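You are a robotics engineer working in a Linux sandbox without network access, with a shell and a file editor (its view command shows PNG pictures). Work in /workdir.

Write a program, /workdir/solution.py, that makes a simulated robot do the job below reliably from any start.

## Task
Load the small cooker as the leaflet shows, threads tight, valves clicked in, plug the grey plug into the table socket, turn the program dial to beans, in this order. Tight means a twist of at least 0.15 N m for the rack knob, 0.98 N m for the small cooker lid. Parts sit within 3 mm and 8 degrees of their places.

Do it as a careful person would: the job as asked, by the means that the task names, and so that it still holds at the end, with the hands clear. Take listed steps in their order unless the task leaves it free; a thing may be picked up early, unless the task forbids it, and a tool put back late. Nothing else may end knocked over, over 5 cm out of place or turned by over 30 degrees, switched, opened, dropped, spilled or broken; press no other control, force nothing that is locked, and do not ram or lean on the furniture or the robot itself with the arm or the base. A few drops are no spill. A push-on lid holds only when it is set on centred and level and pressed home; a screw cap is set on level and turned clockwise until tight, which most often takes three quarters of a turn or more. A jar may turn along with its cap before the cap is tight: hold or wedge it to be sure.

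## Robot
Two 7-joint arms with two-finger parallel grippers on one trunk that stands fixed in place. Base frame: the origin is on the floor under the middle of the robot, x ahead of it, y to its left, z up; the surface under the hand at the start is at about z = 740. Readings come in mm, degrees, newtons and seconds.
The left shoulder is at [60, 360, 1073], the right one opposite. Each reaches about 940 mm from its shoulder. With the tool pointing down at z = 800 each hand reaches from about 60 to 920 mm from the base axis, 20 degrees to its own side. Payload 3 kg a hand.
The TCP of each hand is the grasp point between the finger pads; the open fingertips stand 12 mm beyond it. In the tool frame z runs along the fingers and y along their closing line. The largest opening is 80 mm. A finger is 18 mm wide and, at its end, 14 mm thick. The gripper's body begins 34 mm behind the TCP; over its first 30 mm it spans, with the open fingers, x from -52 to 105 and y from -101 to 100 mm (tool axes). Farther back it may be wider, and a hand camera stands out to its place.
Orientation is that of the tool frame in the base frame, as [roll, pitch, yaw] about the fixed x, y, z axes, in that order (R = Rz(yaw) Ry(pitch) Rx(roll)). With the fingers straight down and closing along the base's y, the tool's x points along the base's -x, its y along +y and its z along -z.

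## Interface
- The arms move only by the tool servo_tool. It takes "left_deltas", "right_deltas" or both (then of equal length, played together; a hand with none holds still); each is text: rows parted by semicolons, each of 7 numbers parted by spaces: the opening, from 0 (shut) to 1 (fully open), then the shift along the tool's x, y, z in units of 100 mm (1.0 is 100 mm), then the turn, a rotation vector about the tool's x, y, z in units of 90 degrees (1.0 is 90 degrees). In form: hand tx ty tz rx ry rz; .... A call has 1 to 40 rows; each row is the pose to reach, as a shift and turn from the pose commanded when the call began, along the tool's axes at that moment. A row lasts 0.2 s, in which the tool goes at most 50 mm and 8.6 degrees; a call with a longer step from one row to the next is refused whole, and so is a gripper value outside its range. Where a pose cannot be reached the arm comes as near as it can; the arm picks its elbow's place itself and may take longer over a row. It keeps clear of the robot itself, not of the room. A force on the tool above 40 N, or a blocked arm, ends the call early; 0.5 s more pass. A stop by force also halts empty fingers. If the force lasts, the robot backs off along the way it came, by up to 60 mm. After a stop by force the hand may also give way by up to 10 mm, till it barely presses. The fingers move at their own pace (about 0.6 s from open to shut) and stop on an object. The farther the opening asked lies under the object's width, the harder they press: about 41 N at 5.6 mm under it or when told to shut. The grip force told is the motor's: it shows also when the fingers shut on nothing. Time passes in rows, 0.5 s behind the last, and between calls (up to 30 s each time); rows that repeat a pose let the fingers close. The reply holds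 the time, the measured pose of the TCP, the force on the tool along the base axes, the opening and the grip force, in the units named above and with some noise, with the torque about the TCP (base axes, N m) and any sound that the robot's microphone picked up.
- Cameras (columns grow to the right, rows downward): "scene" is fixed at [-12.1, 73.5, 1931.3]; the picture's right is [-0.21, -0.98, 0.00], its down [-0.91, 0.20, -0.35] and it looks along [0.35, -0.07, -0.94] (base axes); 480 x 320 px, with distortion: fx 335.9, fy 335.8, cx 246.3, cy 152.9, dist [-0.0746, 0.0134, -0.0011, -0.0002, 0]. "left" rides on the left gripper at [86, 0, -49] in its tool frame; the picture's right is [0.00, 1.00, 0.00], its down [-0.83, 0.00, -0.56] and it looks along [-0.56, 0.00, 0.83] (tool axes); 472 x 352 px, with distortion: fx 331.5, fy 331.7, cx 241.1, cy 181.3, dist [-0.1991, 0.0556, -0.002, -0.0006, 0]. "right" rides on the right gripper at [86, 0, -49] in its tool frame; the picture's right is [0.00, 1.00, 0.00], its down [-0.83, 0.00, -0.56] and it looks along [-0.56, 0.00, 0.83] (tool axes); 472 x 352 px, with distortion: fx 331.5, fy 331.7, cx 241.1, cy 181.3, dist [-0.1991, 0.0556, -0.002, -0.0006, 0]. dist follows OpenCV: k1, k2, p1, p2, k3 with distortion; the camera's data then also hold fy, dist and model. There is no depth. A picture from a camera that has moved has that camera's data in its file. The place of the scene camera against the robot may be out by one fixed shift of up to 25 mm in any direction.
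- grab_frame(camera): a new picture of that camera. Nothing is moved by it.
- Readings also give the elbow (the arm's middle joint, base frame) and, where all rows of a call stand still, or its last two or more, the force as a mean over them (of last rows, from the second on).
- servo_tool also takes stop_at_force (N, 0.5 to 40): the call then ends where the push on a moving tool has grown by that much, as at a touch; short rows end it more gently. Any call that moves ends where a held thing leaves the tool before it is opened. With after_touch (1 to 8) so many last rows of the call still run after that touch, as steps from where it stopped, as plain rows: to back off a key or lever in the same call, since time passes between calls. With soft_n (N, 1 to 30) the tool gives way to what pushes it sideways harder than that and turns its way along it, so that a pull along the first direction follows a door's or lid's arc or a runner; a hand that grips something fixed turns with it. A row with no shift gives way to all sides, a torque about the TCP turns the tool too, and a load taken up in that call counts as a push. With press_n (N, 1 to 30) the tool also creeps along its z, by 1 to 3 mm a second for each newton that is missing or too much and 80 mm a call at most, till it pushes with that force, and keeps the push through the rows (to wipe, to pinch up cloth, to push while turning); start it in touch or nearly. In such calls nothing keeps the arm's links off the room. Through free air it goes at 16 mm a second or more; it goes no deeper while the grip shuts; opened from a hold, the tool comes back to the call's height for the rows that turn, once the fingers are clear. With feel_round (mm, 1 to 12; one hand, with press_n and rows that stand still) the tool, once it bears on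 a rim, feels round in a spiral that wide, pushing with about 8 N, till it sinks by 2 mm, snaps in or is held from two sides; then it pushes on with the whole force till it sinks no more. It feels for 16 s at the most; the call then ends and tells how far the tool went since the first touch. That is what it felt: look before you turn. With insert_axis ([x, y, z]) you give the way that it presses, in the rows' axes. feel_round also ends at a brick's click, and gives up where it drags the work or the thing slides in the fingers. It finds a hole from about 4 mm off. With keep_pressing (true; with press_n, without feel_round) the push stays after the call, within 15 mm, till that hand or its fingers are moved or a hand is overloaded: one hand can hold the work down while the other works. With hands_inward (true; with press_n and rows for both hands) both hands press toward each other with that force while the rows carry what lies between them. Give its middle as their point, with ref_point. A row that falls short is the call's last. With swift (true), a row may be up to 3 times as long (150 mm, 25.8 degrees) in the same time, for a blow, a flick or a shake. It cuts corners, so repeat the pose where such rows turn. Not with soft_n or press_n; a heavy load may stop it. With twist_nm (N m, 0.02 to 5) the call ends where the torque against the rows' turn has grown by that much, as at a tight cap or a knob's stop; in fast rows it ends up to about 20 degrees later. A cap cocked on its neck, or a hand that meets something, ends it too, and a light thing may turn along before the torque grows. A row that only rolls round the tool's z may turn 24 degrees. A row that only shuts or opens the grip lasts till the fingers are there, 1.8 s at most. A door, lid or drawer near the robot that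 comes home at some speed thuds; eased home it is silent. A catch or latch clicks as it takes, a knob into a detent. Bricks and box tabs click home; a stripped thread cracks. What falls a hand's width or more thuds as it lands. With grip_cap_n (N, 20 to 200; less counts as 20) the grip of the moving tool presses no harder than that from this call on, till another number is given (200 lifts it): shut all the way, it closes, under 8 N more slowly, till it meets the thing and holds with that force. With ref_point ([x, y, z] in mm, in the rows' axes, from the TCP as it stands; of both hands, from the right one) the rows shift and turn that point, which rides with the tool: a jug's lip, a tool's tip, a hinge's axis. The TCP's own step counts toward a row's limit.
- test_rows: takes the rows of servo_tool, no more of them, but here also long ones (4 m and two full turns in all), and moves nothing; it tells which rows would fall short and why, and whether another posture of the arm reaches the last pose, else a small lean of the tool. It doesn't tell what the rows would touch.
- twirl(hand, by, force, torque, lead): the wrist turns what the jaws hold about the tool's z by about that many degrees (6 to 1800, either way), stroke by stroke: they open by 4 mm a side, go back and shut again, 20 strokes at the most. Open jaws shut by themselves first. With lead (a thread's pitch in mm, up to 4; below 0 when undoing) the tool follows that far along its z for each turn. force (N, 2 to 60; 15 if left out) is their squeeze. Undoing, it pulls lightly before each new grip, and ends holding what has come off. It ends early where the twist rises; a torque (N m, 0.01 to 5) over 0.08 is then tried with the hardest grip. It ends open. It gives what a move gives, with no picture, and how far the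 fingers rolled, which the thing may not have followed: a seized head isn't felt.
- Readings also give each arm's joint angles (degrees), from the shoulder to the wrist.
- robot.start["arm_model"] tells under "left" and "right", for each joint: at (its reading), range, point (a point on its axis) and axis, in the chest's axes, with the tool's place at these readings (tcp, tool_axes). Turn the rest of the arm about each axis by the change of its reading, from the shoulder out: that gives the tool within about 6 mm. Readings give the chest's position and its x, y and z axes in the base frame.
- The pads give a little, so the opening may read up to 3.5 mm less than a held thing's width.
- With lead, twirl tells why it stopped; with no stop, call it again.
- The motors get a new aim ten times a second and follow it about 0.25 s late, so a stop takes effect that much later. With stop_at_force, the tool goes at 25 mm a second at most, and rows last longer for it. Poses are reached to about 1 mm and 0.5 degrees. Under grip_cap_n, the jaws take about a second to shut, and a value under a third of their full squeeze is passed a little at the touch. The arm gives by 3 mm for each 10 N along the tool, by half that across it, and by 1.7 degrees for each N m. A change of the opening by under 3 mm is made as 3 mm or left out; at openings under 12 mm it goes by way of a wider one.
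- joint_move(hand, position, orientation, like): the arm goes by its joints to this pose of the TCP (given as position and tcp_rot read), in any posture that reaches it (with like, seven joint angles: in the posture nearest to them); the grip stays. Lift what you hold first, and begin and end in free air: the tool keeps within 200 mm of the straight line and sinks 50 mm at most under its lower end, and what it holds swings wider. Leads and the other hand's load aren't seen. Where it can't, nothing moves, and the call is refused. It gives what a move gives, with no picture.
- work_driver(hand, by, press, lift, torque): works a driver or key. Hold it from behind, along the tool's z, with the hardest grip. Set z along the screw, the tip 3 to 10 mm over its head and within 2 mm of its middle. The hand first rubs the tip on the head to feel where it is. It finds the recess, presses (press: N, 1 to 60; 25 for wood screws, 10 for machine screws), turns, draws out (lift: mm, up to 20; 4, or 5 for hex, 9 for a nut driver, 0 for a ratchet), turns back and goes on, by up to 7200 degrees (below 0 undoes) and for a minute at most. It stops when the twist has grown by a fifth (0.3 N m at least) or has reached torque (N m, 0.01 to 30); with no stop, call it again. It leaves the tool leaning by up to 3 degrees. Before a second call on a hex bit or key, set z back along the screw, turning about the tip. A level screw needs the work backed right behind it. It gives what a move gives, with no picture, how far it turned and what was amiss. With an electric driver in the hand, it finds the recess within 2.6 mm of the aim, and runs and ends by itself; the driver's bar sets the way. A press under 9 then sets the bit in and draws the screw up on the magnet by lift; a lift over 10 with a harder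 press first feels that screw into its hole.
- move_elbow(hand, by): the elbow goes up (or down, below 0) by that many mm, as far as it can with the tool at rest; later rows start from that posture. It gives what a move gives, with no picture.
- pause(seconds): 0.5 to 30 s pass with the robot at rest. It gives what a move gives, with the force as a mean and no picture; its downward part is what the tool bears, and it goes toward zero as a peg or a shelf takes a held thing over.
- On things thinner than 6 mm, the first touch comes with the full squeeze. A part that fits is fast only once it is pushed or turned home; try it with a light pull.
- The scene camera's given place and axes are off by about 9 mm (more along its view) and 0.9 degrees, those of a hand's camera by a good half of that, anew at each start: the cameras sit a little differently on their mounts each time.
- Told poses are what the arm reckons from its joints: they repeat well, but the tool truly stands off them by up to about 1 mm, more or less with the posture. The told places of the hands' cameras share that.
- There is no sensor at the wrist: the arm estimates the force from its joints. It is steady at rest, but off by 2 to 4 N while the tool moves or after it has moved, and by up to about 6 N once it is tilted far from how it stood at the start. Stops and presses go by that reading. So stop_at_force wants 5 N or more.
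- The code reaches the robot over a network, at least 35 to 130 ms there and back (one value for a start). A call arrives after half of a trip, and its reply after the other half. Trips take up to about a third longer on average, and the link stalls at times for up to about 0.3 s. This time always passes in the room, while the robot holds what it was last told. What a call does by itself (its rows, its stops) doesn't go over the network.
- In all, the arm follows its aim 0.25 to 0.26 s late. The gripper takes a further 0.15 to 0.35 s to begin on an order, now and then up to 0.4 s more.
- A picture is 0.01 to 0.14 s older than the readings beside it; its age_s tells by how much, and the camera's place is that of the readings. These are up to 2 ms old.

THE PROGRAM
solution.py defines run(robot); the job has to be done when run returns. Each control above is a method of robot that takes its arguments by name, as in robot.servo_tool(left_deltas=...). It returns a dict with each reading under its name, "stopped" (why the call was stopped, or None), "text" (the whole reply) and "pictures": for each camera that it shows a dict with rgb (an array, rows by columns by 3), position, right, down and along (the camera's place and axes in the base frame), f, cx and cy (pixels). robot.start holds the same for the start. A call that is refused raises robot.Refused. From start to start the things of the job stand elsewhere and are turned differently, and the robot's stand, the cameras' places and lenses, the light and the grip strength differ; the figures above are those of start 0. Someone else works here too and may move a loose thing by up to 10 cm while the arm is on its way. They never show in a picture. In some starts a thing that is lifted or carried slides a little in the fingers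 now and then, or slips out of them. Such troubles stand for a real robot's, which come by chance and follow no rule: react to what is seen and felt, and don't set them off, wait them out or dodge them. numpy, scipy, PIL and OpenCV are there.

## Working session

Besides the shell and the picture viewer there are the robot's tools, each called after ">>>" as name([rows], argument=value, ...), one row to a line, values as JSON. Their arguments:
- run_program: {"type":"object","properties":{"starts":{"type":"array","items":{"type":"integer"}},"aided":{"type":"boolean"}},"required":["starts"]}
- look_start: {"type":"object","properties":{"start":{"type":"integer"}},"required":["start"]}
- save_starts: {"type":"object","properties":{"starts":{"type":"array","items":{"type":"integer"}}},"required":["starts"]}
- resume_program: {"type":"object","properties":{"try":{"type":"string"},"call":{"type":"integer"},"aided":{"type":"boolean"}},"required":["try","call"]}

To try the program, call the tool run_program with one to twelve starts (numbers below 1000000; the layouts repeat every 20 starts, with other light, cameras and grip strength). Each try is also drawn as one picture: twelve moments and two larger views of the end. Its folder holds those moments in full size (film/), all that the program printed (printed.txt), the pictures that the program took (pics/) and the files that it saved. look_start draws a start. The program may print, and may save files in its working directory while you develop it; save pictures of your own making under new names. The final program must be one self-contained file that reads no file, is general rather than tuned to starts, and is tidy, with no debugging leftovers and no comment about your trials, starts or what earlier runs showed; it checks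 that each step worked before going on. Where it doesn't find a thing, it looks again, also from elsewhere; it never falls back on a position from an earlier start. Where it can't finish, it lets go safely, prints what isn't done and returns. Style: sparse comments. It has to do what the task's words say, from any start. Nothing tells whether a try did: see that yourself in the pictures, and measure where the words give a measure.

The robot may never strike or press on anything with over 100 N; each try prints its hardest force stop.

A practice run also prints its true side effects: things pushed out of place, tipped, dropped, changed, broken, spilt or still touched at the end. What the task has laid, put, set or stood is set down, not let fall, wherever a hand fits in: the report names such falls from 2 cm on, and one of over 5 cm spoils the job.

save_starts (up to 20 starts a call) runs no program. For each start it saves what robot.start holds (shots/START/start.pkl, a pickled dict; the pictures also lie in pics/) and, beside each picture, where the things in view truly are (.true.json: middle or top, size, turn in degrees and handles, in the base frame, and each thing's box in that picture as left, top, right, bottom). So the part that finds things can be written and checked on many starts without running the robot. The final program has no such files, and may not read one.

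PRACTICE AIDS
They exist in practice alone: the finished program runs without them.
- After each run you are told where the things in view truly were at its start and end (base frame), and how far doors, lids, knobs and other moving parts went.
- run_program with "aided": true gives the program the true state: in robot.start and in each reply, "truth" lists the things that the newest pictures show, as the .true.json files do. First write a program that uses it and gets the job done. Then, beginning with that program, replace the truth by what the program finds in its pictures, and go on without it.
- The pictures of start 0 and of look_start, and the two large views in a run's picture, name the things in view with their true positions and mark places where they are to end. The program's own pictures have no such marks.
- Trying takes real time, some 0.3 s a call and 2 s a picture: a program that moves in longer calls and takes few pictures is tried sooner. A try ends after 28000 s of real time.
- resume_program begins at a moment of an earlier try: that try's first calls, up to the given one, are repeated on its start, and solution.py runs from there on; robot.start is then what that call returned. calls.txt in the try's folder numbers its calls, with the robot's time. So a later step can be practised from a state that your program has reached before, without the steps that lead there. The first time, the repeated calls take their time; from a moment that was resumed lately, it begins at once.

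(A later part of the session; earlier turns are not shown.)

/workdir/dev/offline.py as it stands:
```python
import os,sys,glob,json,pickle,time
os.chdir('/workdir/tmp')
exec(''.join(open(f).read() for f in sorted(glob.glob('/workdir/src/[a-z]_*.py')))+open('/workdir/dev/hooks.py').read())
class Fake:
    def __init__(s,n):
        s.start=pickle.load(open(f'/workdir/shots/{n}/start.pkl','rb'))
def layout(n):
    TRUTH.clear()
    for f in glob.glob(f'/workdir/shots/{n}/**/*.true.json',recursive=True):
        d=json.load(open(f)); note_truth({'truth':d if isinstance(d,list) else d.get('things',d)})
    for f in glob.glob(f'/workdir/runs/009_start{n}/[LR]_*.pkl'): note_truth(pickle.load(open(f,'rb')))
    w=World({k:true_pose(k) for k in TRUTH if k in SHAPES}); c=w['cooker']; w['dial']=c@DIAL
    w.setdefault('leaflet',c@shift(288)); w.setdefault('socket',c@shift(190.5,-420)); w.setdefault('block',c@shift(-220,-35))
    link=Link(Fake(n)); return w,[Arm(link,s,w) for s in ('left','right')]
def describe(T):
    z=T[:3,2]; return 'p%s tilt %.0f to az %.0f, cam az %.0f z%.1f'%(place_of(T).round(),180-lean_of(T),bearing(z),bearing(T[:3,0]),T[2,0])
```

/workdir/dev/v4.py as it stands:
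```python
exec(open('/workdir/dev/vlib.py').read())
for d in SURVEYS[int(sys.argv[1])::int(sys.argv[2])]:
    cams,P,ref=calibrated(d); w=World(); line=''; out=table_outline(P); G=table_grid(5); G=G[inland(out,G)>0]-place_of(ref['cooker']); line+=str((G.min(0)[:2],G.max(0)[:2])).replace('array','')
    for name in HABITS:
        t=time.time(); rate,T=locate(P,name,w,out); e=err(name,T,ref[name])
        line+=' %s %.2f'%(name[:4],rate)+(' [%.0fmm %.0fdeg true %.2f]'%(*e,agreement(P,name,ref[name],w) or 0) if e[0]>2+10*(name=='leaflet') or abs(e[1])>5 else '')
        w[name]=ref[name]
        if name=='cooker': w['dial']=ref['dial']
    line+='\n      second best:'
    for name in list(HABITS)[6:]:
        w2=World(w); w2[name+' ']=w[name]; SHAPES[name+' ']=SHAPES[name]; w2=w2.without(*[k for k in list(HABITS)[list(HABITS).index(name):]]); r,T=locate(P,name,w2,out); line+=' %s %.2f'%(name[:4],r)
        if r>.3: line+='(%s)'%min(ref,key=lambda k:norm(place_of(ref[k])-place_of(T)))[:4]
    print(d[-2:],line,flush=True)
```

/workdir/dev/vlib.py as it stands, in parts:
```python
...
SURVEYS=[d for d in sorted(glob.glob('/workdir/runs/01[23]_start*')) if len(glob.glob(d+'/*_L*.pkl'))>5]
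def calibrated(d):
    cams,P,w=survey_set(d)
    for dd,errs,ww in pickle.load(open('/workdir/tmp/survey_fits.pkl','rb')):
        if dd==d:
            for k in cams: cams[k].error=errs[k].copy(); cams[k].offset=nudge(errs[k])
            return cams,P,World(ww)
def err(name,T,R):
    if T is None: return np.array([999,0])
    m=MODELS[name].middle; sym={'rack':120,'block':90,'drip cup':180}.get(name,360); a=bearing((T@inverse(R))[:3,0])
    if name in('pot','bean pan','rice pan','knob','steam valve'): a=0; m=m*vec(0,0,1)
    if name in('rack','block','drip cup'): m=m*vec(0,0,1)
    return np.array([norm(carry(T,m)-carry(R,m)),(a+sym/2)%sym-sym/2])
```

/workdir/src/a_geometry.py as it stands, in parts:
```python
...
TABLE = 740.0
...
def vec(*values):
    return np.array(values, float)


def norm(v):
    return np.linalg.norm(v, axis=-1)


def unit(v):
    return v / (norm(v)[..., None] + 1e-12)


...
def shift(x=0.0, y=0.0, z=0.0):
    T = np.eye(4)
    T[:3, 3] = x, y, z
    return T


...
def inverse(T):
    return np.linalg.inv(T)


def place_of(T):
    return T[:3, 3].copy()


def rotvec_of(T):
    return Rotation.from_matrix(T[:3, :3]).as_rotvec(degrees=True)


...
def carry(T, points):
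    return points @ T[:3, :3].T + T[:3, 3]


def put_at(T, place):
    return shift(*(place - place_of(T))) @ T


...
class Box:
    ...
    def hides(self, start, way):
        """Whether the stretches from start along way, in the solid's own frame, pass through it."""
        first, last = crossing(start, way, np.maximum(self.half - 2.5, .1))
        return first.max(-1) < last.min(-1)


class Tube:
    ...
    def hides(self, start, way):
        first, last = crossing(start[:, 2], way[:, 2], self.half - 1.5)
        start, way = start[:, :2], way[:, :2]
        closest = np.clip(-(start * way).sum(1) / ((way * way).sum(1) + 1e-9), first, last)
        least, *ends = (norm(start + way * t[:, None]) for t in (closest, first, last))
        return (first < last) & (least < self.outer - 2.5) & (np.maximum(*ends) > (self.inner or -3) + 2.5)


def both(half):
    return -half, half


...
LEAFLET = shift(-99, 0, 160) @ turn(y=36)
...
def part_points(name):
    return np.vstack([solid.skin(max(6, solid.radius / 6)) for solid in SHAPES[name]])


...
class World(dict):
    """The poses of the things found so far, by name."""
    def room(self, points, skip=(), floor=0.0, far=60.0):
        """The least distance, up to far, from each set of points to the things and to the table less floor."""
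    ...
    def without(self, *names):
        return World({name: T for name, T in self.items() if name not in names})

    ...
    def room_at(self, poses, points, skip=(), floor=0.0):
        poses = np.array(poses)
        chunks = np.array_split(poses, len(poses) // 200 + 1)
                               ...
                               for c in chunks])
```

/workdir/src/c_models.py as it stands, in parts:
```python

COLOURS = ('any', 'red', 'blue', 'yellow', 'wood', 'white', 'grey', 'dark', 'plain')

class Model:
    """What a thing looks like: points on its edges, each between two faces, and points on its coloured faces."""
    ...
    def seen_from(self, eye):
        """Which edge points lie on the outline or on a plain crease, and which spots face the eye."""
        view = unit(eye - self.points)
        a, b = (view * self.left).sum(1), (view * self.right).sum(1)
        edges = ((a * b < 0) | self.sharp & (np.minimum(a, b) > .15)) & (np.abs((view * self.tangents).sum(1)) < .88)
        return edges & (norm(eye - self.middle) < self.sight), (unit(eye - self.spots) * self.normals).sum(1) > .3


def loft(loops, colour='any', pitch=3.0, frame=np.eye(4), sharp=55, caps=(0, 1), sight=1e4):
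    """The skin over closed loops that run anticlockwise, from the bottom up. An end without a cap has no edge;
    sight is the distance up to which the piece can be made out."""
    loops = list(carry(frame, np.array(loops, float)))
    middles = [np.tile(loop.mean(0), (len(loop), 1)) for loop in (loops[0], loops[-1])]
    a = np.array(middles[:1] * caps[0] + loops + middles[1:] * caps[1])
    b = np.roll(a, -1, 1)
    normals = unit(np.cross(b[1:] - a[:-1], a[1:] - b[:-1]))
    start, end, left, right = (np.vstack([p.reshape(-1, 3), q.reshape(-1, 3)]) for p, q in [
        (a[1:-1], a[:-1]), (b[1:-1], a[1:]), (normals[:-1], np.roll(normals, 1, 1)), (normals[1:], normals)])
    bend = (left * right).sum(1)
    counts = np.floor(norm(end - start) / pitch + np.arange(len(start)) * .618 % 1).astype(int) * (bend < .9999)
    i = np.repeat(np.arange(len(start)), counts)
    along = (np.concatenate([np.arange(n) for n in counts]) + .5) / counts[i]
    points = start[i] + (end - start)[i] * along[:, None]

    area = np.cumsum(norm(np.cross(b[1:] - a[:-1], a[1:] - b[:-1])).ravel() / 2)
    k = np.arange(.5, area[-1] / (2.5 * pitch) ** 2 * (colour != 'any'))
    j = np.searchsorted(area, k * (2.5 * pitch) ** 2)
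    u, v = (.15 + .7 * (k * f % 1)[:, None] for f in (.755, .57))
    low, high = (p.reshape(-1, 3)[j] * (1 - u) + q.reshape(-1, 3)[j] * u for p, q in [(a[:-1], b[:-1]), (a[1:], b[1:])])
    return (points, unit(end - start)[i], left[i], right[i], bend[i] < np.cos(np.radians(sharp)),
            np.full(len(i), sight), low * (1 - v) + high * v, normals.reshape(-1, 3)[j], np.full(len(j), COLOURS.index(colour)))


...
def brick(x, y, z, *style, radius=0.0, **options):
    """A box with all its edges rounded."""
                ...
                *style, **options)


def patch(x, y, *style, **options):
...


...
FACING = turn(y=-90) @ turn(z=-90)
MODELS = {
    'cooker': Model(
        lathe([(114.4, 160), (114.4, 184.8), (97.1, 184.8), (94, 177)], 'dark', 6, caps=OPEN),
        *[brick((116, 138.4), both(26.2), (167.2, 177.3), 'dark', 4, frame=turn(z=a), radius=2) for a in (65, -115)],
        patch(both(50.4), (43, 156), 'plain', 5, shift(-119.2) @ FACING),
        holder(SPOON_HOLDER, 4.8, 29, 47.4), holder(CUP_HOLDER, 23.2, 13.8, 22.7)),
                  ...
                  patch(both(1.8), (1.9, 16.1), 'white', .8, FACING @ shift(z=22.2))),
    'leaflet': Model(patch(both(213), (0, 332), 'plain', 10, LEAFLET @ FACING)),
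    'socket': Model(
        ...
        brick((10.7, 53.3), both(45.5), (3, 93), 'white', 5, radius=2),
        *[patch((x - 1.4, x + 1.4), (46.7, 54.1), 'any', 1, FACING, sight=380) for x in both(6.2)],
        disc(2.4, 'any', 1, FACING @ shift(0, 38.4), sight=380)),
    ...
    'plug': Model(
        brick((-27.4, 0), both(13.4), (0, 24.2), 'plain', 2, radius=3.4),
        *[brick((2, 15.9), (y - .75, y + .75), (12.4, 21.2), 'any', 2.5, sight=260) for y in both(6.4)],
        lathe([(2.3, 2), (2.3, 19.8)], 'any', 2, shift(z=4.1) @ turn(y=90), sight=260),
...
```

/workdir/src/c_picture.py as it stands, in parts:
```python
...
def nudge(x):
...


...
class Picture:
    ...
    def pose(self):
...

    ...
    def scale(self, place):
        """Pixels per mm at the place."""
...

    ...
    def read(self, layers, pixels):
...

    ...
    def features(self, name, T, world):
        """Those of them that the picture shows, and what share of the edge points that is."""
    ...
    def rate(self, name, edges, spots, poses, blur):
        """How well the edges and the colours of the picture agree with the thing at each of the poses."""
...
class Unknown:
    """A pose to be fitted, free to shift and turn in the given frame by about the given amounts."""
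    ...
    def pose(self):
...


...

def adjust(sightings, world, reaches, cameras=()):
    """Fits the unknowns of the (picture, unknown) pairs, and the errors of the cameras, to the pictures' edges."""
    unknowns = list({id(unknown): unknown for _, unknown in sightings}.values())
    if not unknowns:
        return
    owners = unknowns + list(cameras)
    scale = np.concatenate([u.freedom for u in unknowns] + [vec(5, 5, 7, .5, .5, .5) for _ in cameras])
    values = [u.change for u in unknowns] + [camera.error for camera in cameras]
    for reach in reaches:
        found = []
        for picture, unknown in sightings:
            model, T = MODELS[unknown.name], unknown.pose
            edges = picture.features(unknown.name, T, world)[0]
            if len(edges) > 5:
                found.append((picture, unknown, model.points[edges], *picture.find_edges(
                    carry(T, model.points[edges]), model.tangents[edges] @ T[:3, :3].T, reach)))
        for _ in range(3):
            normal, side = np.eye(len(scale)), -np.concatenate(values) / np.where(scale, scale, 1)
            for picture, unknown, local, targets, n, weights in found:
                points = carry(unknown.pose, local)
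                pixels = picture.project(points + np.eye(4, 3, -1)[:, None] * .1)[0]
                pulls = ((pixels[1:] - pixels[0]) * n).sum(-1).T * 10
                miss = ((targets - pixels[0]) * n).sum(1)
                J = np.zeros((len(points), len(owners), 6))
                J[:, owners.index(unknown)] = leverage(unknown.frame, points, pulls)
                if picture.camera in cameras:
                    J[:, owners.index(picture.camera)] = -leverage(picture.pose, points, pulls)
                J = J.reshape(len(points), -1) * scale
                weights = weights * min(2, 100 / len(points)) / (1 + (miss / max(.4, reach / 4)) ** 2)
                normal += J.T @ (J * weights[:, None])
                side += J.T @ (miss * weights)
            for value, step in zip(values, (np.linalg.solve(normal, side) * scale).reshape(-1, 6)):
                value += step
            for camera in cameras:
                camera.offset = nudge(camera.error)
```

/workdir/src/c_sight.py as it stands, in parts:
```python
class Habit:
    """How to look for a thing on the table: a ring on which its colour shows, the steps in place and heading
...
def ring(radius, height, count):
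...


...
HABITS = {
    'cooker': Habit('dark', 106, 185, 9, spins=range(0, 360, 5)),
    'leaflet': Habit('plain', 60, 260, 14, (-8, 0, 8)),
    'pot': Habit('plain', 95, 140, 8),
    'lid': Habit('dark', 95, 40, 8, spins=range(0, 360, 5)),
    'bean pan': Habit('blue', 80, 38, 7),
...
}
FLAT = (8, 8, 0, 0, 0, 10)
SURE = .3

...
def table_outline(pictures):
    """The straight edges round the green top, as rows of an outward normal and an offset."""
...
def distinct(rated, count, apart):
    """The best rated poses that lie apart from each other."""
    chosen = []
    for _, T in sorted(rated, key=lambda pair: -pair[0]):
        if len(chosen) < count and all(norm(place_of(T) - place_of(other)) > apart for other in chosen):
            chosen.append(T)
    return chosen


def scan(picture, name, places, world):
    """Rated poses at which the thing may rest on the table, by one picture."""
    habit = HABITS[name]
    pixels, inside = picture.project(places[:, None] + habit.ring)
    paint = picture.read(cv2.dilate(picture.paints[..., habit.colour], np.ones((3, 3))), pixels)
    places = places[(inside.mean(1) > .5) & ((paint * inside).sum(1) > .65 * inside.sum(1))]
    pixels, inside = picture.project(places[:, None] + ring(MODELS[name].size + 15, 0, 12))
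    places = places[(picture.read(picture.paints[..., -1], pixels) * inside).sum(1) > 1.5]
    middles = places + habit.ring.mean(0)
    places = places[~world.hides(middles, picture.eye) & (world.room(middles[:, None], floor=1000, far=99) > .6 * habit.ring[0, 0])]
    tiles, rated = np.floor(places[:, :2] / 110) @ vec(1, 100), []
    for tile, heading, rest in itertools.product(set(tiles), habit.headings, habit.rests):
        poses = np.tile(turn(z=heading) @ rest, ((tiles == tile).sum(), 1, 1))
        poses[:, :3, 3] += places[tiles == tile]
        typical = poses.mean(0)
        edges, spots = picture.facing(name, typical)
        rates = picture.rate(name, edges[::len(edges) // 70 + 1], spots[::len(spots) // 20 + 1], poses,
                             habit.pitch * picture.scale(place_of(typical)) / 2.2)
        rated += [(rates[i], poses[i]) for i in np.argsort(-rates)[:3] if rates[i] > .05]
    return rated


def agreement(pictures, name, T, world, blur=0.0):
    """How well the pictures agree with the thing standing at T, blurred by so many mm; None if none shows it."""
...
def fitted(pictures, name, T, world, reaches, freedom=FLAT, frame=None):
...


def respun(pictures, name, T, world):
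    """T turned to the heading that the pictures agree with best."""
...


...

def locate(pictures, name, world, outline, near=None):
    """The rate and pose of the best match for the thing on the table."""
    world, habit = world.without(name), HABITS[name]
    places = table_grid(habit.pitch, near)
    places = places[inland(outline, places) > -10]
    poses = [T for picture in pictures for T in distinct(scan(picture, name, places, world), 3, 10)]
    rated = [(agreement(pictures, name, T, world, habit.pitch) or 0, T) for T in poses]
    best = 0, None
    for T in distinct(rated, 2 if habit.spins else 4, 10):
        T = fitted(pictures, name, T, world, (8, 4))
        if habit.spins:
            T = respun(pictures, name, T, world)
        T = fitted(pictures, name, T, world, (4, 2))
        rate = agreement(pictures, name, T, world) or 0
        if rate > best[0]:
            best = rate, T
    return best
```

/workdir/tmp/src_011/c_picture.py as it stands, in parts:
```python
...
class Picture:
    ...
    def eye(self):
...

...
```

View /workdir/tmp/m.png

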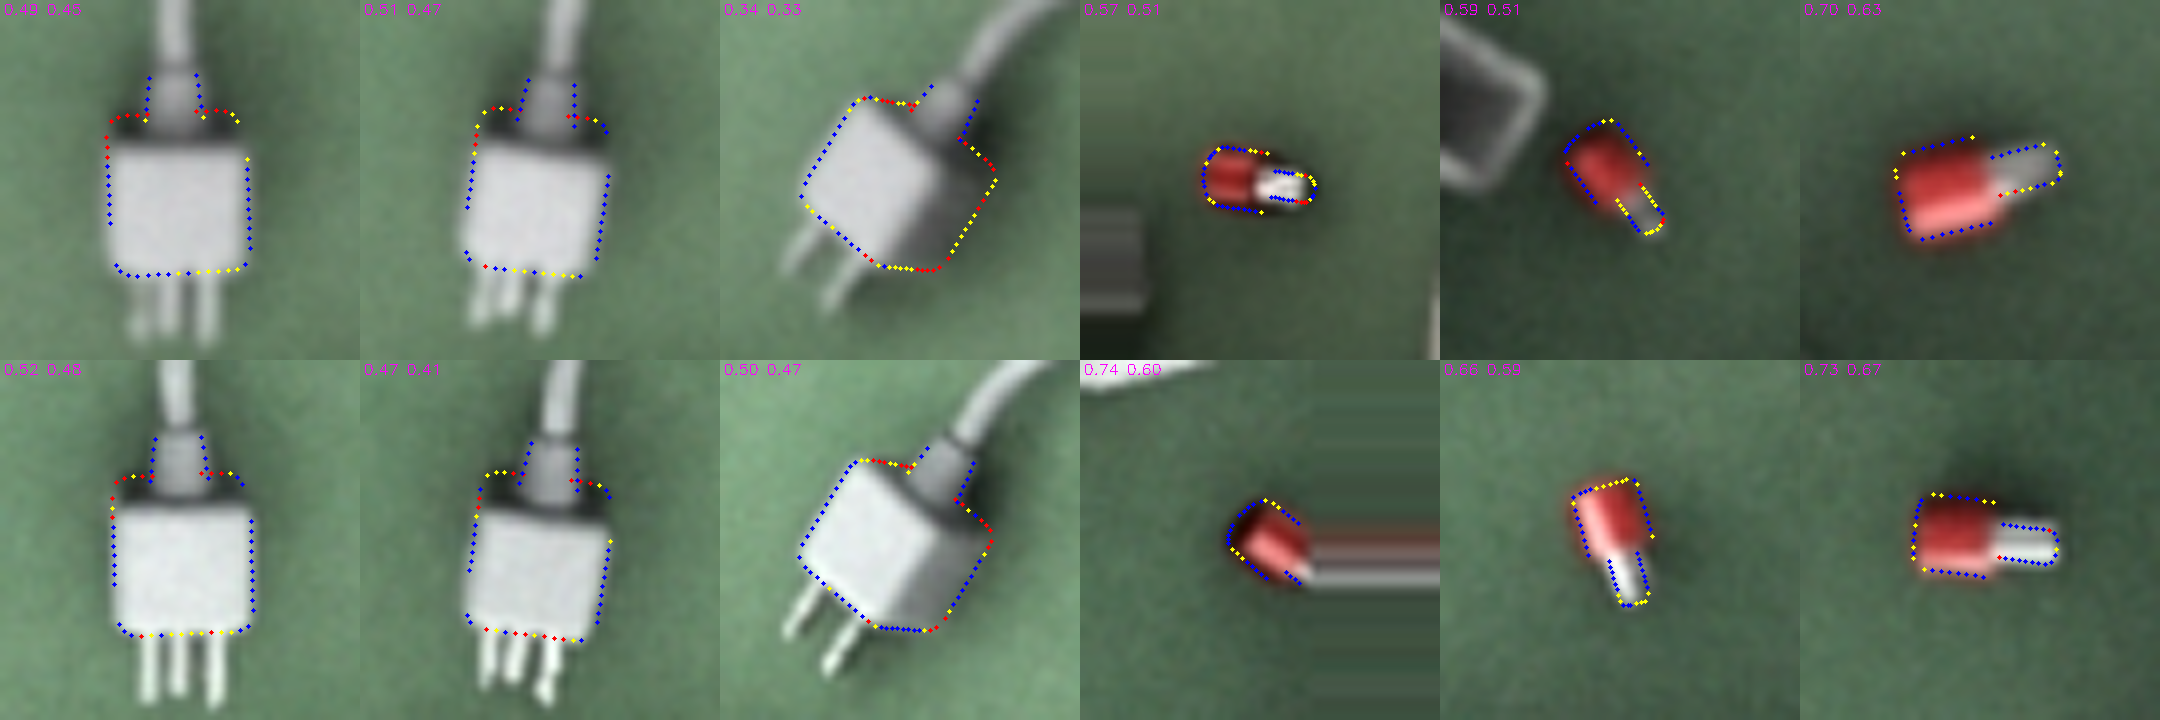

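```bash
cd /workdir && python - <<'E'
s=open('src/c_models.py').read()
s=s.replace("edges & (norm(eye - self.middle) < self.sight), (unit(eye","edges & (self.sight * (300 - norm(eye - self.middle)) >= 0), (unit(eye")
s=s.replace("sight=1e4):","sight=0):").replace("sight is the distance up to which the piece can be made out.","sight is CLOSE or FAR for a piece that looks so from there alone.")
s=s.replace("COLOURS = (","CLOSE, FAR = 1, -1\nCOLOURS = (")
s=s.replace("(12.4, 21.2), 'any', 2.5, sight=260)","(12.4, 21.2), 'any', 2.5)").replace("sight=260","sight=CLOSE").replace("sight=380","sight=CLOSE")
s=s.replace('''        brick((-27.4, 0), both(13.4), (0, 24.2), 'plain', 2, radius=3.4),
''','''        brick((-27.4, 0), both(13.4), (0, 24.2), 'plain', 2, radius=3.4, sight=CLOSE),
        patch((-26.8, -.6), both(13), 'any', 2, shift(z=23), sight=FAR),
''')
s=s.replace("Model(patch(both(213), (0, 332), 'plain', 10, LEAFLET @ FACING))","Model(patch(both(213), (0, 332), 'plain', 10, LEAFLET @ FACING),\n                     patch(both(229), (143, 157), 'any', 10, shift(-96) @ FACING))")
open('src/c_models.py','w').write(s)
s=open('src/c_sight.py').read()
s=s.replace("Habit('plain', 60, 260, 14, (-8, 0, 8))","Habit('plain', 20, 200, 10, (-8, 0, 8), [shift(70)])")
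s=s.replace('''    places = places[~world.hides(middles, picture.eye) & (world.room(middles[:, None], floor=1000, far=99) > .6 * habit.ring[0, 0])]
''','''    behind = middles + (middles - picture.eye) * habit.ring[0, 2] / (picture.eye[2] - middles[:, 2:])
    places = places[~world.hides(behind, picture.eye)]
''')
s=s.replace('''    poses = [T for picture in pictures for T in distinct(scan(picture, name, places, world), 3, 10)]
    rated = [(agreement(pictures, name, T, world, habit.pitch) or 0, T) for T in poses]
''','''    rated = [pair for picture in pictures for pair in distinct(scan(picture, name, places, world), 3, 10)]
    rated = [(agreement(pictures, name, T, world, habit.pitch) or 0, T) for _, T in distinct(rated, 12, 6)]
''').replace("    for T in distinct(rated, 2 if","    for _, T in distinct(rated, 2 if")
s=s.replace('''    for _, T in sorted(rated, key=lambda pair: -pair[0]):
        if len(chosen) < count and all(norm(place_of(T) - place_of(other)) > apart for other in chosen):
            chosen.append(T)
''','''    for rate, T in sorted(rated, key=lambda pair: -pair[0]):
        if len(chosen) < count and all(norm(place_of(T) - place_of(other)) > apart for _, other in chosen):
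            chosen.append((rate, T))
''')
s=s.replace("        if rate > best[0]:","        if rate > best[0] and world.room_at([T], part_points(name), floor=1000)[0] > (-40 if name == 'leaflet' else -5):")
open('src/c_sight.py','w').write(s)
v=open('dev/v4.py').read()
v=v.replace("line+=str((G.min(0)[:2],G.max(0)[:2])).replace('array','')","t0=time.time()").replace("line+='\\n      second best:'","line+=' %.0fs\\n      absent:'%(time.time()-t0)")
a=v.index("    for name in list(HABITS)[6:]"); b=v.index("    print(d[-2:]")
v=v[:a]+'''    for name in ['spoon','plug','knob','drip cup','steam valve','float valve']:
        G=table_grid; w2=w.without(*list(HABITS)[list(HABITS).index(name):]); c=carry(w[name],MODELS[name].middle)
        table_grid=lambda *a: (lambda g:g[norm((g-c)[...,:2])>MODELS[name].size+15])(G(*a))
        r,T=locate(P,name,w2,out); table_grid=G; line+=' %s %.2f'%(name[:4],r)
        if r>.3: line+='(%s)'%min(ref,key=lambda k:norm(place_of(ref[k])-place_of(T)))[:4]
'''+v[b:]
open('dev/v4.py','w').write(v)
E
export OMP_NUM_THREADS=1 OPENBLAS_NUM_THREADS=1; time (python dev/v4.py 0 2 > tmp/a.txt & python dev/v4.py 1 2; wait; cat tmp/a.txt)
```

```text
21  cook 0.57 leaf 0.78 pot 0.84 lid 0.71 bean 0.82 rice 0.82 rack 0.70 sock 0.52 spoo 0.88 bloc 0.81 plug 0.53 knob 0.78 drip 0.73 stea 0.61 floa 0.51 38s
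      absent: spoo 0.23 plug 0.22 knob 0.02 drip 0.24 stea 0.20 floa 0.00
24  cook 0.58 leaf 0.77 pot 0.85 lid 0.73 bean 0.84 rice 0.87 rack 0.76 sock 0.54 spoo 0.88 bloc 0.81 plug 0.55 knob 0.80 drip 0.74 stea 0.48 floa 0.61 42s
      absent: spoo 0.22 plug 0.17 knob 0.05 drip 0.26 stea 0.24 floa 0.00
27  cook 0.68 leaf 0.79 pot 0.83 lid 0.79 bean 0.80 rice 0.80 rack 0.77 sock 0.74 spoo 0.91 bloc 0.79 plug 0.51 knob 0.80 drip 0.69 stea 0.55 floa 0.55 42s
      absent: spoo 0.11 plug 0.21 knob 0.05 drip 0.13 stea 0.05 floa 0.00
31  cook 0.69 leaf 0.80 pot 0.86 lid 0.76 bean 0.85 rice 0.78 rack 0.75 sock 0.74 spoo 0.91 bloc 0.83 plug 0.55 knob 0.83 drip 0.76 stea 0.62 floa 0.56 37s
      absent: spoo 0.20 plug 0.29 knob 0.04 drip 0.01 stea 0.01 floa 0.00
34  cook 0.66 leaf 0.73 [12mm 0deg true 0.73] pot 0.87 lid 0.70 bean 0.82 rice 0.85 rack 0.74 sock 0.69 spoo 0.91 bloc 0.79 plug 0.57 knob 0.80 drip 0.70 stea 0.55 floa 0.59 40s
      absent: spoo 0.20 plug 0.19 knob 0.04 drip 0.37(lid) stea 0.07 floa 0.08
38  cook 0.70 leaf 0.80 pot 0.83 lid 0.78 bean 0.80 rice 0.78 rack 0.75 sock 0.75 spoo 0.87 bloc 0.83 plug 0.58 knob 0.83 drip 0.76 stea 0.61 floa 0.57 37s
      absent: spoo 0.22 plug 0.17 knob 0.07 drip 0.08 stea 0.01 floa 0.00
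20  cook 0.60 leaf 0.80 pot 0.86 lid 0.70 bean 0.85 rice 0.84 rack 0.77 sock 0.68 spoo 0.90 bloc 0.82 plug 0.55 knob 0.83 drip 0.72 stea 0.64 floa 0.57 40s
      absent: spoo 0.10 plug 0.16 knob 0.02 drip 0.39(lid) stea 0.12 floa 0.00
23  cook 0.67 leaf 0.74 pot 0.88 lid 0.70 bean 0.84 rice 0.81 rack 0.75 sock 0.72 spoo 0.90 bloc 0.80 plug 0.57 knob 0.81 drip 0.74 stea 0.66 floa 0.60 45s
      absent: spoo 0.08 plug 0.10 knob 0.02 drip 0.21 stea 0.06 floa 0.00
26  cook 0.66 leaf 0.82 pot 0.88 lid 0.75 bean 0.79 rice 0.79 rack 0.73 sock 0.73 spoo 0.91 bloc 0.84 plug 0.52 knob 0.81 drip 0.77 stea 0.63 floa 0.58 40s
      absent: spoo 0.13 plug 0.11 knob 0.06 drip 0.24 stea 0.22 floa 0.00
29  cook 0.67 leaf 0.76 pot 0.86 lid 0.71 bean 0.78 rice 0.83 rack 0.73 sock 0.59 spoo 0.90 bloc 0.79 plug 0.56 knob 0.81 drip 0.77 stea 0.54 floa 0.62 38s
      absent: spoo 0.14 plug 0.11 knob 0.05 drip 0.44(rice) stea 0.10 floa 0.00
33  cook 0.64 leaf 0.76 pot 0.86 lid 0.74 bean 0.82 rice 0.85 rack 0.72 sock 0.71 spoo 0.90 bloc 0.82 plug 0.54 knob 0.80 drip 0.74 stea 0.58 floa 0.51 43s
      absent: spoo 0.18 plug 0.27 knob 0.04 drip 0.19 stea 0.21 floa 0.00
35  cook 0.67 leaf 0.76 pot 0.87 lid 0.76 bean 0.82 rice 0.85 rack 0.73 sock 0.71 spoo 0.92 bloc 0.82 plug 0.57 knob 0.79 drip 0.77 stea 0.54 floa 0.62 37s
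      absent: spoo 0.13 plug 0.24 knob 0.06 drip 0.02 stea 0.18 floa 0.00
39  cook 0.66 leaf 0.76 pot 0.83 lid 0.74 bean 0.79 rice 0.83 rack 0.75 sock 0.61 spoo 0.89 bloc 0.80 plug 0.51 knob 0.81 drip 0.75 stea 0.54 floa 0.60 37s
      absent: spoo 0.32(lid) plug 0.25 knob 0.05 drip 0.29 stea 0.04 floa 0.00
real	7m16.289s
user	12m56.347s
sys	0m6.917s
```

```bash
cd /workdir
cat > dev/v8.py <<'E'
exec(open('/workdir/dev/vlib.py').read())
rng=np.random.default_rng(int(sys.argv[1]))
for d in SURVEYS[int(sys.argv[1])::2]:
    cams,P,ref=calibrated(d); true={k:c.offset.copy() for k,c in cams.items()}
    for k,c in cams.items():
        extra=nudge(rng.normal(size=6)*vec(4,4,6,.45,.45,.45)*float(sys.argv[2])) if float(sys.argv[2]) else true[k]
        for p in P:
            if p.camera is c: p.told=p.told@true[k]@inverse(extra)
        true[k]=extra; c.error[:]=0; c.offset=np.eye(4)
    t=time.time(); out=table_outline(P); first=[p for p in P if p.file[-6]!='c']
    r,T=locate(first,'cooker',World(),out); line='%s r%.2f e%s'%(d[-2:],r,err('cooker',T,ref['cooker']).round())
    for reaches in ((14,10,7),(7,4,2)):
        u=Unknown('cooker',respun(P,'cooker',T,World()),(20,20,0,0,0,10))
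        adjust([(p,u) for p in P if p.features('cooker',u.pose,World())[2]>.25],World(),reaches,list(cams.values())); T=u.pose
    line+=' -> %.2f e%s'%(agreement(P,'cooker',T,World()),err('cooker',T,ref['cooker']).round(1))
    for k,c in cams.items():
        D=inverse(true[k])@c.offset; line+=' %s|%s %s'%(place_of(true[k]).round(),place_of(D).round(1),rotvec_of(D).round(1))
    print(line,'%.0fs'%(time.time()-t),flush=True)
E
export OMP_NUM_THREADS=1 OPENBLAS_NUM_THREADS=1; time (python dev/v8.py 0 1.5 > tmp/a.txt & python dev/v8.py 1 1.5; wait; cat tmp/a.txt) | sed 's/  */ /g'
```

```text
21 r0.35 e[ 5. -1.] -> 0.58 e[0.3 0. ] [2. 5. 3.]|[ 0.5 -0.1 -0.4] [-0. -0.1 -0.1] [-3. 3. 3.]|[ 1. -0.6 0.2] [-0.1 -0.2 0.1] 6s
24 r0.38 e[ 1. -1.] -> 0.58 e[ 0.3 -0. ] [-4. -1. -4.]|[ 0.2 -0. -0.4] [-0. -0. -0.1] [-5. -2. 0.]|[1.1 0.7 0.4] [ 0.1 -0.2 0. ] 6s
27 r0.25 e[26. 49.] -> 0.35 e[13.6 1.2] [-16. -11. -2.]|[14.5 9.4 -4.7] [ 0.9 -0.2 0.7] [13. -7. -3.]|[-11.4 1.7 -8.2] [-0.9 -0.1 0.3] 6s
31 r0.43 e[ 9. -0.] -> 0.69 e[ 0.4 -0. ] [ -3. -10. 2.]|[-0.5 0.3 -0.5] [-0. 0.1 -0. ] [-0. -6. -1.]|[0.8 0.5 0.3] [ 0. -0.1 -0.1] 6s
34 r0.36 e[ 8. -1.] -> 0.52 e[0.5 0. ] [4. 5. 3.]|[ -7.1 3.2 -16.4] [1.3 0. 2.4] [ 5. -6. 8.]|[ 1.9 1.9 -0.8] [ 0.2 -0.4 0.1] 6s
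38 r0.27 e[ 3. -1.] -> 0.68 e[ 0.4 -0. ] [ 0. 2. -9.]|[-0.2 0.8 -0.1] [0.1 0. 0. ] [ 1. 5. -15.]|[8.4 1. 0.3] [ 0.2 -1.3 0.1] 5s
20 r0.25 e[12. -6.] -> 0.60 e[ 0.1 -0.1] [ 1. -1. 6.]|[-0.8 -0.3 -0.3] [-0. 0.1 -0.1] [ 8. 6. -6.]|[ 0.4 -0.1 0.9] [-0. -0. 0.] 6s
23 r0.57 e[1. 1.] -> 0.48 e[0.3 0.2] [-14. -1. -11.]|[ 6.9 6.2 17.7] [ 1. 0.5 -0.4] [ 2. 6. -1.]|[-0.2 0.7 -0. ] [ 0.1 -0. 0. ] 6s
26 r0.40 e[6. 1.] -> 0.65 e[0.1 0.2] [ 5. 1. -7.]|[-0.5 -1.1 0.5] [-0.2 0.1 0.1] [-6. -1. -1.]|[ 2.8 0.6 -0.7] [ 0.1 -0.4 0. ] 6s
29 r0.27 e[16. -4.] -> 0.48 e[0.7 0.3] [-4. -1. 7.]|[ 8. -7.2 -0.6] [-1.1 1.2 -1.9] [8. 5. 2.]|[ 0.6 1. -0.2] [ 0.1 -0.2 -0. ] 6s
33 r0.23 e[15. 0.] -> 0.59 e[0.5 0.3] [11. 8. 3.]|[ 0.8 3.6 -5.5] [ 0.6 -0.4 -0.7] [-8. 2. 4.]|[ 2. 1.5 -0.8] [ 0.1 -0.3 -0.1] 6s
35 r0.26 e[ 2. -6.] -> 0.41 e[ 0.3 -1.1] [-3. -7. 16.]|[ 1.2 1.1 -1. ] [ 0.2 -0.2 0. ] [10. 8. 6.]|[-2.3 -9. -9.8] [ 0.8 -0.9 -0.3] 6s
39 r0.30 e[ 4. 53.] -> 0.67 e[0.3 0.1] [ 6. -4. 16.]|[-0.4 0.7 -1. ] [ 0. 0.1 -0. ] [ 0. 12. 2.]|[ 1.1 -0.3 -0.8] [-0. -0.2 0. ] 6s
real	0m42.814s
user	1m18.650s
sys	0m0.847s
```

```bash
cd /workdir && python - <<'E'
s=open('src/c_picture.py').read()
s=s.replace('''def adjust(sightings, world, reaches, cameras=()):
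    """Fits the unknowns of the (picture, unknown) pairs, and the errors of the cameras, to the pictures' edges."""''','''def adjust(sightings, world, reaches, cameras=(), seeming=None):
    """Fits the unknowns of the (picture, unknown) pairs, and the errors of the cameras, to the pictures' edges.

    seeming tells where the thing seems to be in each picture while the cameras' errors are still unknown.
    """''')
s=s.replace("            model, T = MODELS[unknown.name], unknown.pose\n","            model, T = MODELS[unknown.name], seeming[picture] if seeming else unknown.pose\n")
s=s.replace("(1 + (miss / max(.4, reach / 4)) ** 2)","(1 + (miss / (6 if seeming else max(.4, reach / 4))) ** 2)")
open('src/c_picture.py','w').write(s)
s=open('src/c_sight.py').read()
s=s.replace("def locate(pictures, name, world, outline, near=None):","def locate(pictures, name, world, outline, near=None, freedom=FLAT):").replace("world, (8, 4))","world, (8, 4), freedom)").replace("world, (4, 2))","world, (4, 2), freedom)")
s=s.replace("FLAT = (8, 8, 0, 0, 0, 10)\n","FLAT, AFLOAT = (8, 8, 0, 0, 0, 10), (8, 8, 8, 0, 0, 10)\n")
s+='''

def snapped(picture, name, T, world, span, freedom=FLAT):
    """The pose within span of T at which the thing fits the picture best."""
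    edges, spots, _ = picture.features(name, T, world)
    steps = [np.linspace(-span, span, 9) if free else [0] for free in freedom[:3]]
    poses = np.array([shift(*step) @ T for step in itertools.product(*steps)])
    blur = span / 8 * picture.scale(place_of(T))
    best = poses[picture.rate(name, edges, spots[::len(spots) // 30 + 1], poses, blur).argmax()]
    return fitted([picture], name, best, world, (2 + 2 * blur, 3, 2), freedom)


def calibrate(pictures, cooker):
    """Finds the cameras' errors from several views of the cooker; returns its pose."""
    empty, cameras = World(), list({picture.camera for picture in pictures})
    seeming = {picture: snapped(picture, 'cooker', cooker, empty, 26, AFLOAT) for picture in pictures
               if picture.features('cooker', cooker, empty)[2] > .4}
    unknown = Unknown('cooker', cooker, (20, 20, 0, 0, 0, 10))
    unknown.first = put_at(cooker, vec(*cooker[:2, 3], TABLE))
    sightings = [(picture, unknown) for picture, T in seeming.items() if (agreement([picture], 'cooker', T, empty) or 0) > .4]
    adjust(sightings, empty, (2,), cameras, seeming)
    adjust(sightings, empty, (4, 2), cameras)
    return unknown.pose
'''
open('src/c_sight.py','w').write(s)
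v=open('dev/v8.py').read()
v=v.replace("r,T=locate(first,'cooker',World(),out);","r,T=max((locate([p],'cooker',World(),out,None,AFLOAT) for p in first),key=lambda a:a[0]);")
a=v.index("    for reaches in"); b=v.index("    line+=' -> ")
v=v[:a]+"    T=calibrate(P,T)\n"+v[b:]
open('dev/v8.py','w').write(v)
E
export OMP_NUM_THREADS=1 OPENBLAS_NUM_THREADS=1; time (python dev/v8.py 0 1.5 > tmp/a.txt & python dev/v8.py 1 1.5; wait; cat tmp/a.txt) | sed 's/  */ /g'
```

```text
21 r0.63 e[6. 0.] -> 0.58 e[0.3 0.1] [2. 5. 3.]|[ 0.4 0.1 -0.5] [ 0. -0.1 -0.1] [-3. 3. 3.]|[ 0.6 -0.7 0.1] [-0.2 -0.1 0.1] 4s
24 r0.61 e[0. 1.] -> 0.58 e[0.2 0. ] [-4. -1. -4.]|[ 0.4 -0.2 -0.3] [-0. -0.1 -0. ] [-5. -2. 0.]|[1.7 1. 0.3] [ 0.2 -0.3 -0. ] 4s
27 r0.73 e[18. 0.] -> 0.68 e[ 0.5 -0. ] [-16. -11. -2.]|[ 1.8 0.5 -0.6] [ 0. -0.2 -0.2] [13. -7. -3.]|[-0.9 -0.3 0.5] [-0.1 0.1 0.1] 4s
31 r0.83 e[13. 50.] -> 0.44 e[ 3.3 50.6] [ -3. -10. 2.]|[-0.9 1.9 -0.8] [0.2 0. 0.1] [-0. -6. -1.]|[ 0.3 0.6 -0.7] [ 0.1 -0.2 -0.2] 4s
34 r0.77 e[ 13. -105.] -> 0.38 e[ 5. -104.3] [4. 5. 3.]|[ 1.9 0.4 -4.7] [ 0.3 -0.2 0.1] [ 5. -6. 8.]|[-4.5 0.4 0.1] [ 0.2 0.6 -0. ] 4s
38 r0.75 e[ 16. -120.] -> 0.48 e[ 5.9 -119.9] [ 0. 2. -9.]|[ 3.3 2. -1. ] [ 0.3 -0.6 -0.1] [ 1. 5. -15.]|[ 0.6 -0.8 0.9] [-0.1 -0.1 0.1] 4s
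20 r0.66 e[15. -0.] -> 0.57 e[ 0.6 -0.1] [ 1. -1. 6.]|[ 0.7 -1.1 -6.8] [-0.3 -0. -0.1] [ 8. 6. -6.]|[0.8 0.4 0.5] [ 0. -0.1 0. ] 3s
23 r0.80 e[ 6. -99.] -> 0.32 e[ 5.2 -100.6] [-14. -1. -11.]|[14. 1.3 11.1] [0.5 0.4 0.2] [ 2. 6. -1.]|[-4.1 -3.2 0.3] [-0.5 0.6 -0. ] 3s
26 r0.76 e[10. 56.] -> 0.43 e[ 4.1 53.6] [ 5. 1. -7.]|[-1.6 0.5 0. ] [-0. 0.2 0.1] [-6. -1. -1.]|[ 1.3 1.7 -0.5] [ 0.1 -0.2 -0.1] 4s
29 r0.81 e[ 14. -103.] -> 0.41 e[ 5.8 -103.2] [-4. -1. 7.]|[-5. -2.1 -1.2] [-0.1 0.6 -1. ] [8. 5. 2.]|[ 2. 2.7 -0.5] [ 0.3 -0.2 -0.2] 4s
33 r0.75 e[18. 1.] -> 0.66 e[0.6 0.3] [11. 8. 3.]|[-0.5 1.3 -0.7] [0.1 0. 0. ] [-8. 2. 4.]|[ 1.1 0.4 -0.5] [-0. -0.2 0. ] 4s
35 r0.80 e[15. 55.] -> 0.44 e[ 3. 51.6] [-3. -7. 16.]|[1.1 2.9 0.2] [ 0.5 -0.2 -0.1] [10. 8. 6.]|[ 1.9 3.4 -1.6] [ 0.6 -0.3 -0.1] 4s
39 r0.77 e[14. 1.] -> 0.67 e[0.4 0. ] [ 6. -4. 16.]|[-0.6 0.7 -1. ] [ 0. 0.1 -0. ] [ 0. 12. 2.]|[-1.5 -0.9 -0.5] [-0.2 0.2 0.1] 4s
real	0m27.079s
user	0m50.477s
sys	0m0.865s
```

```bash
cd /workdir && python - <<'E'
s=open('src/c_sight.py').read()
a=s.index("def calibrate")
s=s[:a]+'''def calibrate(pictures, cooker):
    """Finds the cameras' errors from several views of the cooker; returns its pose."""
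    empty, cameras = World(), list({picture.camera for picture in pictures})
    for span in (30, 14, 8):
        seeming = {picture: snapped(picture, 'cooker', cooker, empty, span, AFLOAT) for picture in pictures
                   if picture.features('cooker', cooker, empty)[2] > .4}
        unknown = Unknown('cooker', put_at(cooker, vec(*cooker[:2, 3], TABLE)), (20, 20, 0, 0, 0, 10))
        sightings = [(picture, unknown) for picture in seeming]
        adjust(sightings, empty, (2,), cameras, seeming)
        adjust(sightings, empty, (4, 2), cameras)
        cooker = respun(pictures, 'cooker', unknown.pose, empty)
    return cooker
'''
open('src/c_sight.py','w').write(s)
v=open('dev/v8.py').read()
v=v.replace("r,T=max((locate([p],'cooker',World(),out,None,AFLOAT) for p in first),key=lambda a:a[0]);","r,T=locate(first,'cooker',World(),out);")
open('dev/v8.py','w').write(v)
E
export OMP_NUM_THREADS=1 OPENBLAS_NUM_THREADS=1; time (python dev/v8.py 0 1.5 > tmp/a.txt & python dev/v8.py 1 1.5; wait; cat tmp/a.txt;  python dev/v8.py 0 2 > tmp/a.txt & python dev/v8.py 1 2; wait; cat tmp/a.txt) | sed -e 's/  */ /g' -e 's/\]|[^]]*\] [^]]*\]/]/g'
```

```text
21 r0.35 e[ 5. -1.] -> 0.58 e[0.2 0. ] [2. 5. 3.] [-3. 3. 3.] 9s
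24 r0.38 e[ 1. -1.] -> 0.58 e[0.2 0. ] [-4. -1. -4.] [-5. -2. 0.] 9s
27 r0.25 e[26. 49.] -> 0.68 e[0.4 0. ] [-16. -11. -2.] [13. -7. -3.] 9s
31 r0.43 e[ 9. -0.] -> 0.69 e[ 0.3 -0. ] [ -3. -10. 2.] [-0. -6. -1.] 9s
34 r0.36 e[ 8. -1.] -> 0.66 e[0.2 0.1] [4. 5. 3.] [ 5. -6. 8.] 10s
38 r0.27 e[ 3. -1.] -> 0.69 e[ 0.2 -0. ] [ 0. 2. -9.] [ 1. 5. -15.] 9s
20 r0.25 e[12. -6.] -> 0.60 e[ 0.1 -0.1] [ 1. -1. 6.] [ 8. 6. -6.] 9s
23 r0.57 e[1. 1.] -> 0.67 e[0.4 0.2] [-14. -1. -11.] [ 2. 6. -1.] 9s
26 r0.40 e[6. 1.] -> 0.66 e[0. 0.2] [ 5. 1. -7.] [-6. -1. -1.] 10s
29 r0.27 e[16. -4.] -> 0.68 e[0.5 0.1] [-4. -1. 7.] [8. 5. 2.] 10s
33 r0.23 e[15. 0.] -> 0.65 e[0.5 0.2] [11. 8. 3.] [-8. 2. 4.] 10s
35 r0.26 e[ 2. -6.] -> 0.67 e[ 0.3 -0.1] [-3. -7. 16.] [10. 8. 6.] 10s
39 r0.30 e[ 4. 53.] -> 0.67 e[0.4 0. ] [ 6. -4. 16.] [ 0. 12. 2.] 10s
21 r0.35 e[ 6. -1.] -> 0.58 e[0.2 0. ] [3. 7. 4.] [-4. 5. 4.] 10s
24 r0.33 e[ 1. -1.] -> 0.58 e[0.2 0. ] [-6. -1. -6.] [-6. -2. 0.] 9s
27 r0.30 e[32. 1.] -> 0.68 e[0.4 0. ] [-22. -15. -2.] [17. -9. -5.] 10s
31 r0.40 e[10. -0.] -> 0.69 e[ 0.4 -0. ] [ -4. -13. 2.] [-1. -8. -1.] 9s
34 r0.30 e[6. 0.] -> 0.66 e[0.2 0.2] [5. 7. 4.] [ 7. -9. 11.] 10s
38 r0.20 e[5. 0.] -> 0.69 e[ 0.2 -0.1] [ 0. 2. -12.] [ 2. 6. -20.] 9s
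20 r0.28 e[19. -0.] -> 0.60 e[ 0.1 -0.1] [ 1. -1. 8.] [10. 8. -8.] 9s
23 r0.54 e[1. 1.] -> 0.67 e[0.4 0.2] [-19. -2. -15.] [ 3. 8. -2.] 9s
26 r0.33 e[6. 2.] -> 0.66 e[0. 0.1] [ 7. 1. -9.] [-8. -2. -2.] 9s
29 r0.31 e[ 16. -100.] -> 0.68 e[0.5 0.1] [-5. -1. 9.] [11. 6. 3.] 9s
33 r0.20 e[13. 66.] -> 0.65 e[0.5 0.2] [14. 11. 4.] [-10. 3. 5.] 10s
35 r0.24 e[1. 0.] -> 0.67 e[ 0.3 -0.1] [-3. -9. 21.] [13. 11. 8.] 9s
39 r0.27 e[12. 54.] -> 0.67 e[0.4 0. ] [ 8. -5. 22.] [ 0. 16. 2.] 9s
real	2m14.083s
user	4m2.688s
sys	0m2.157s
```

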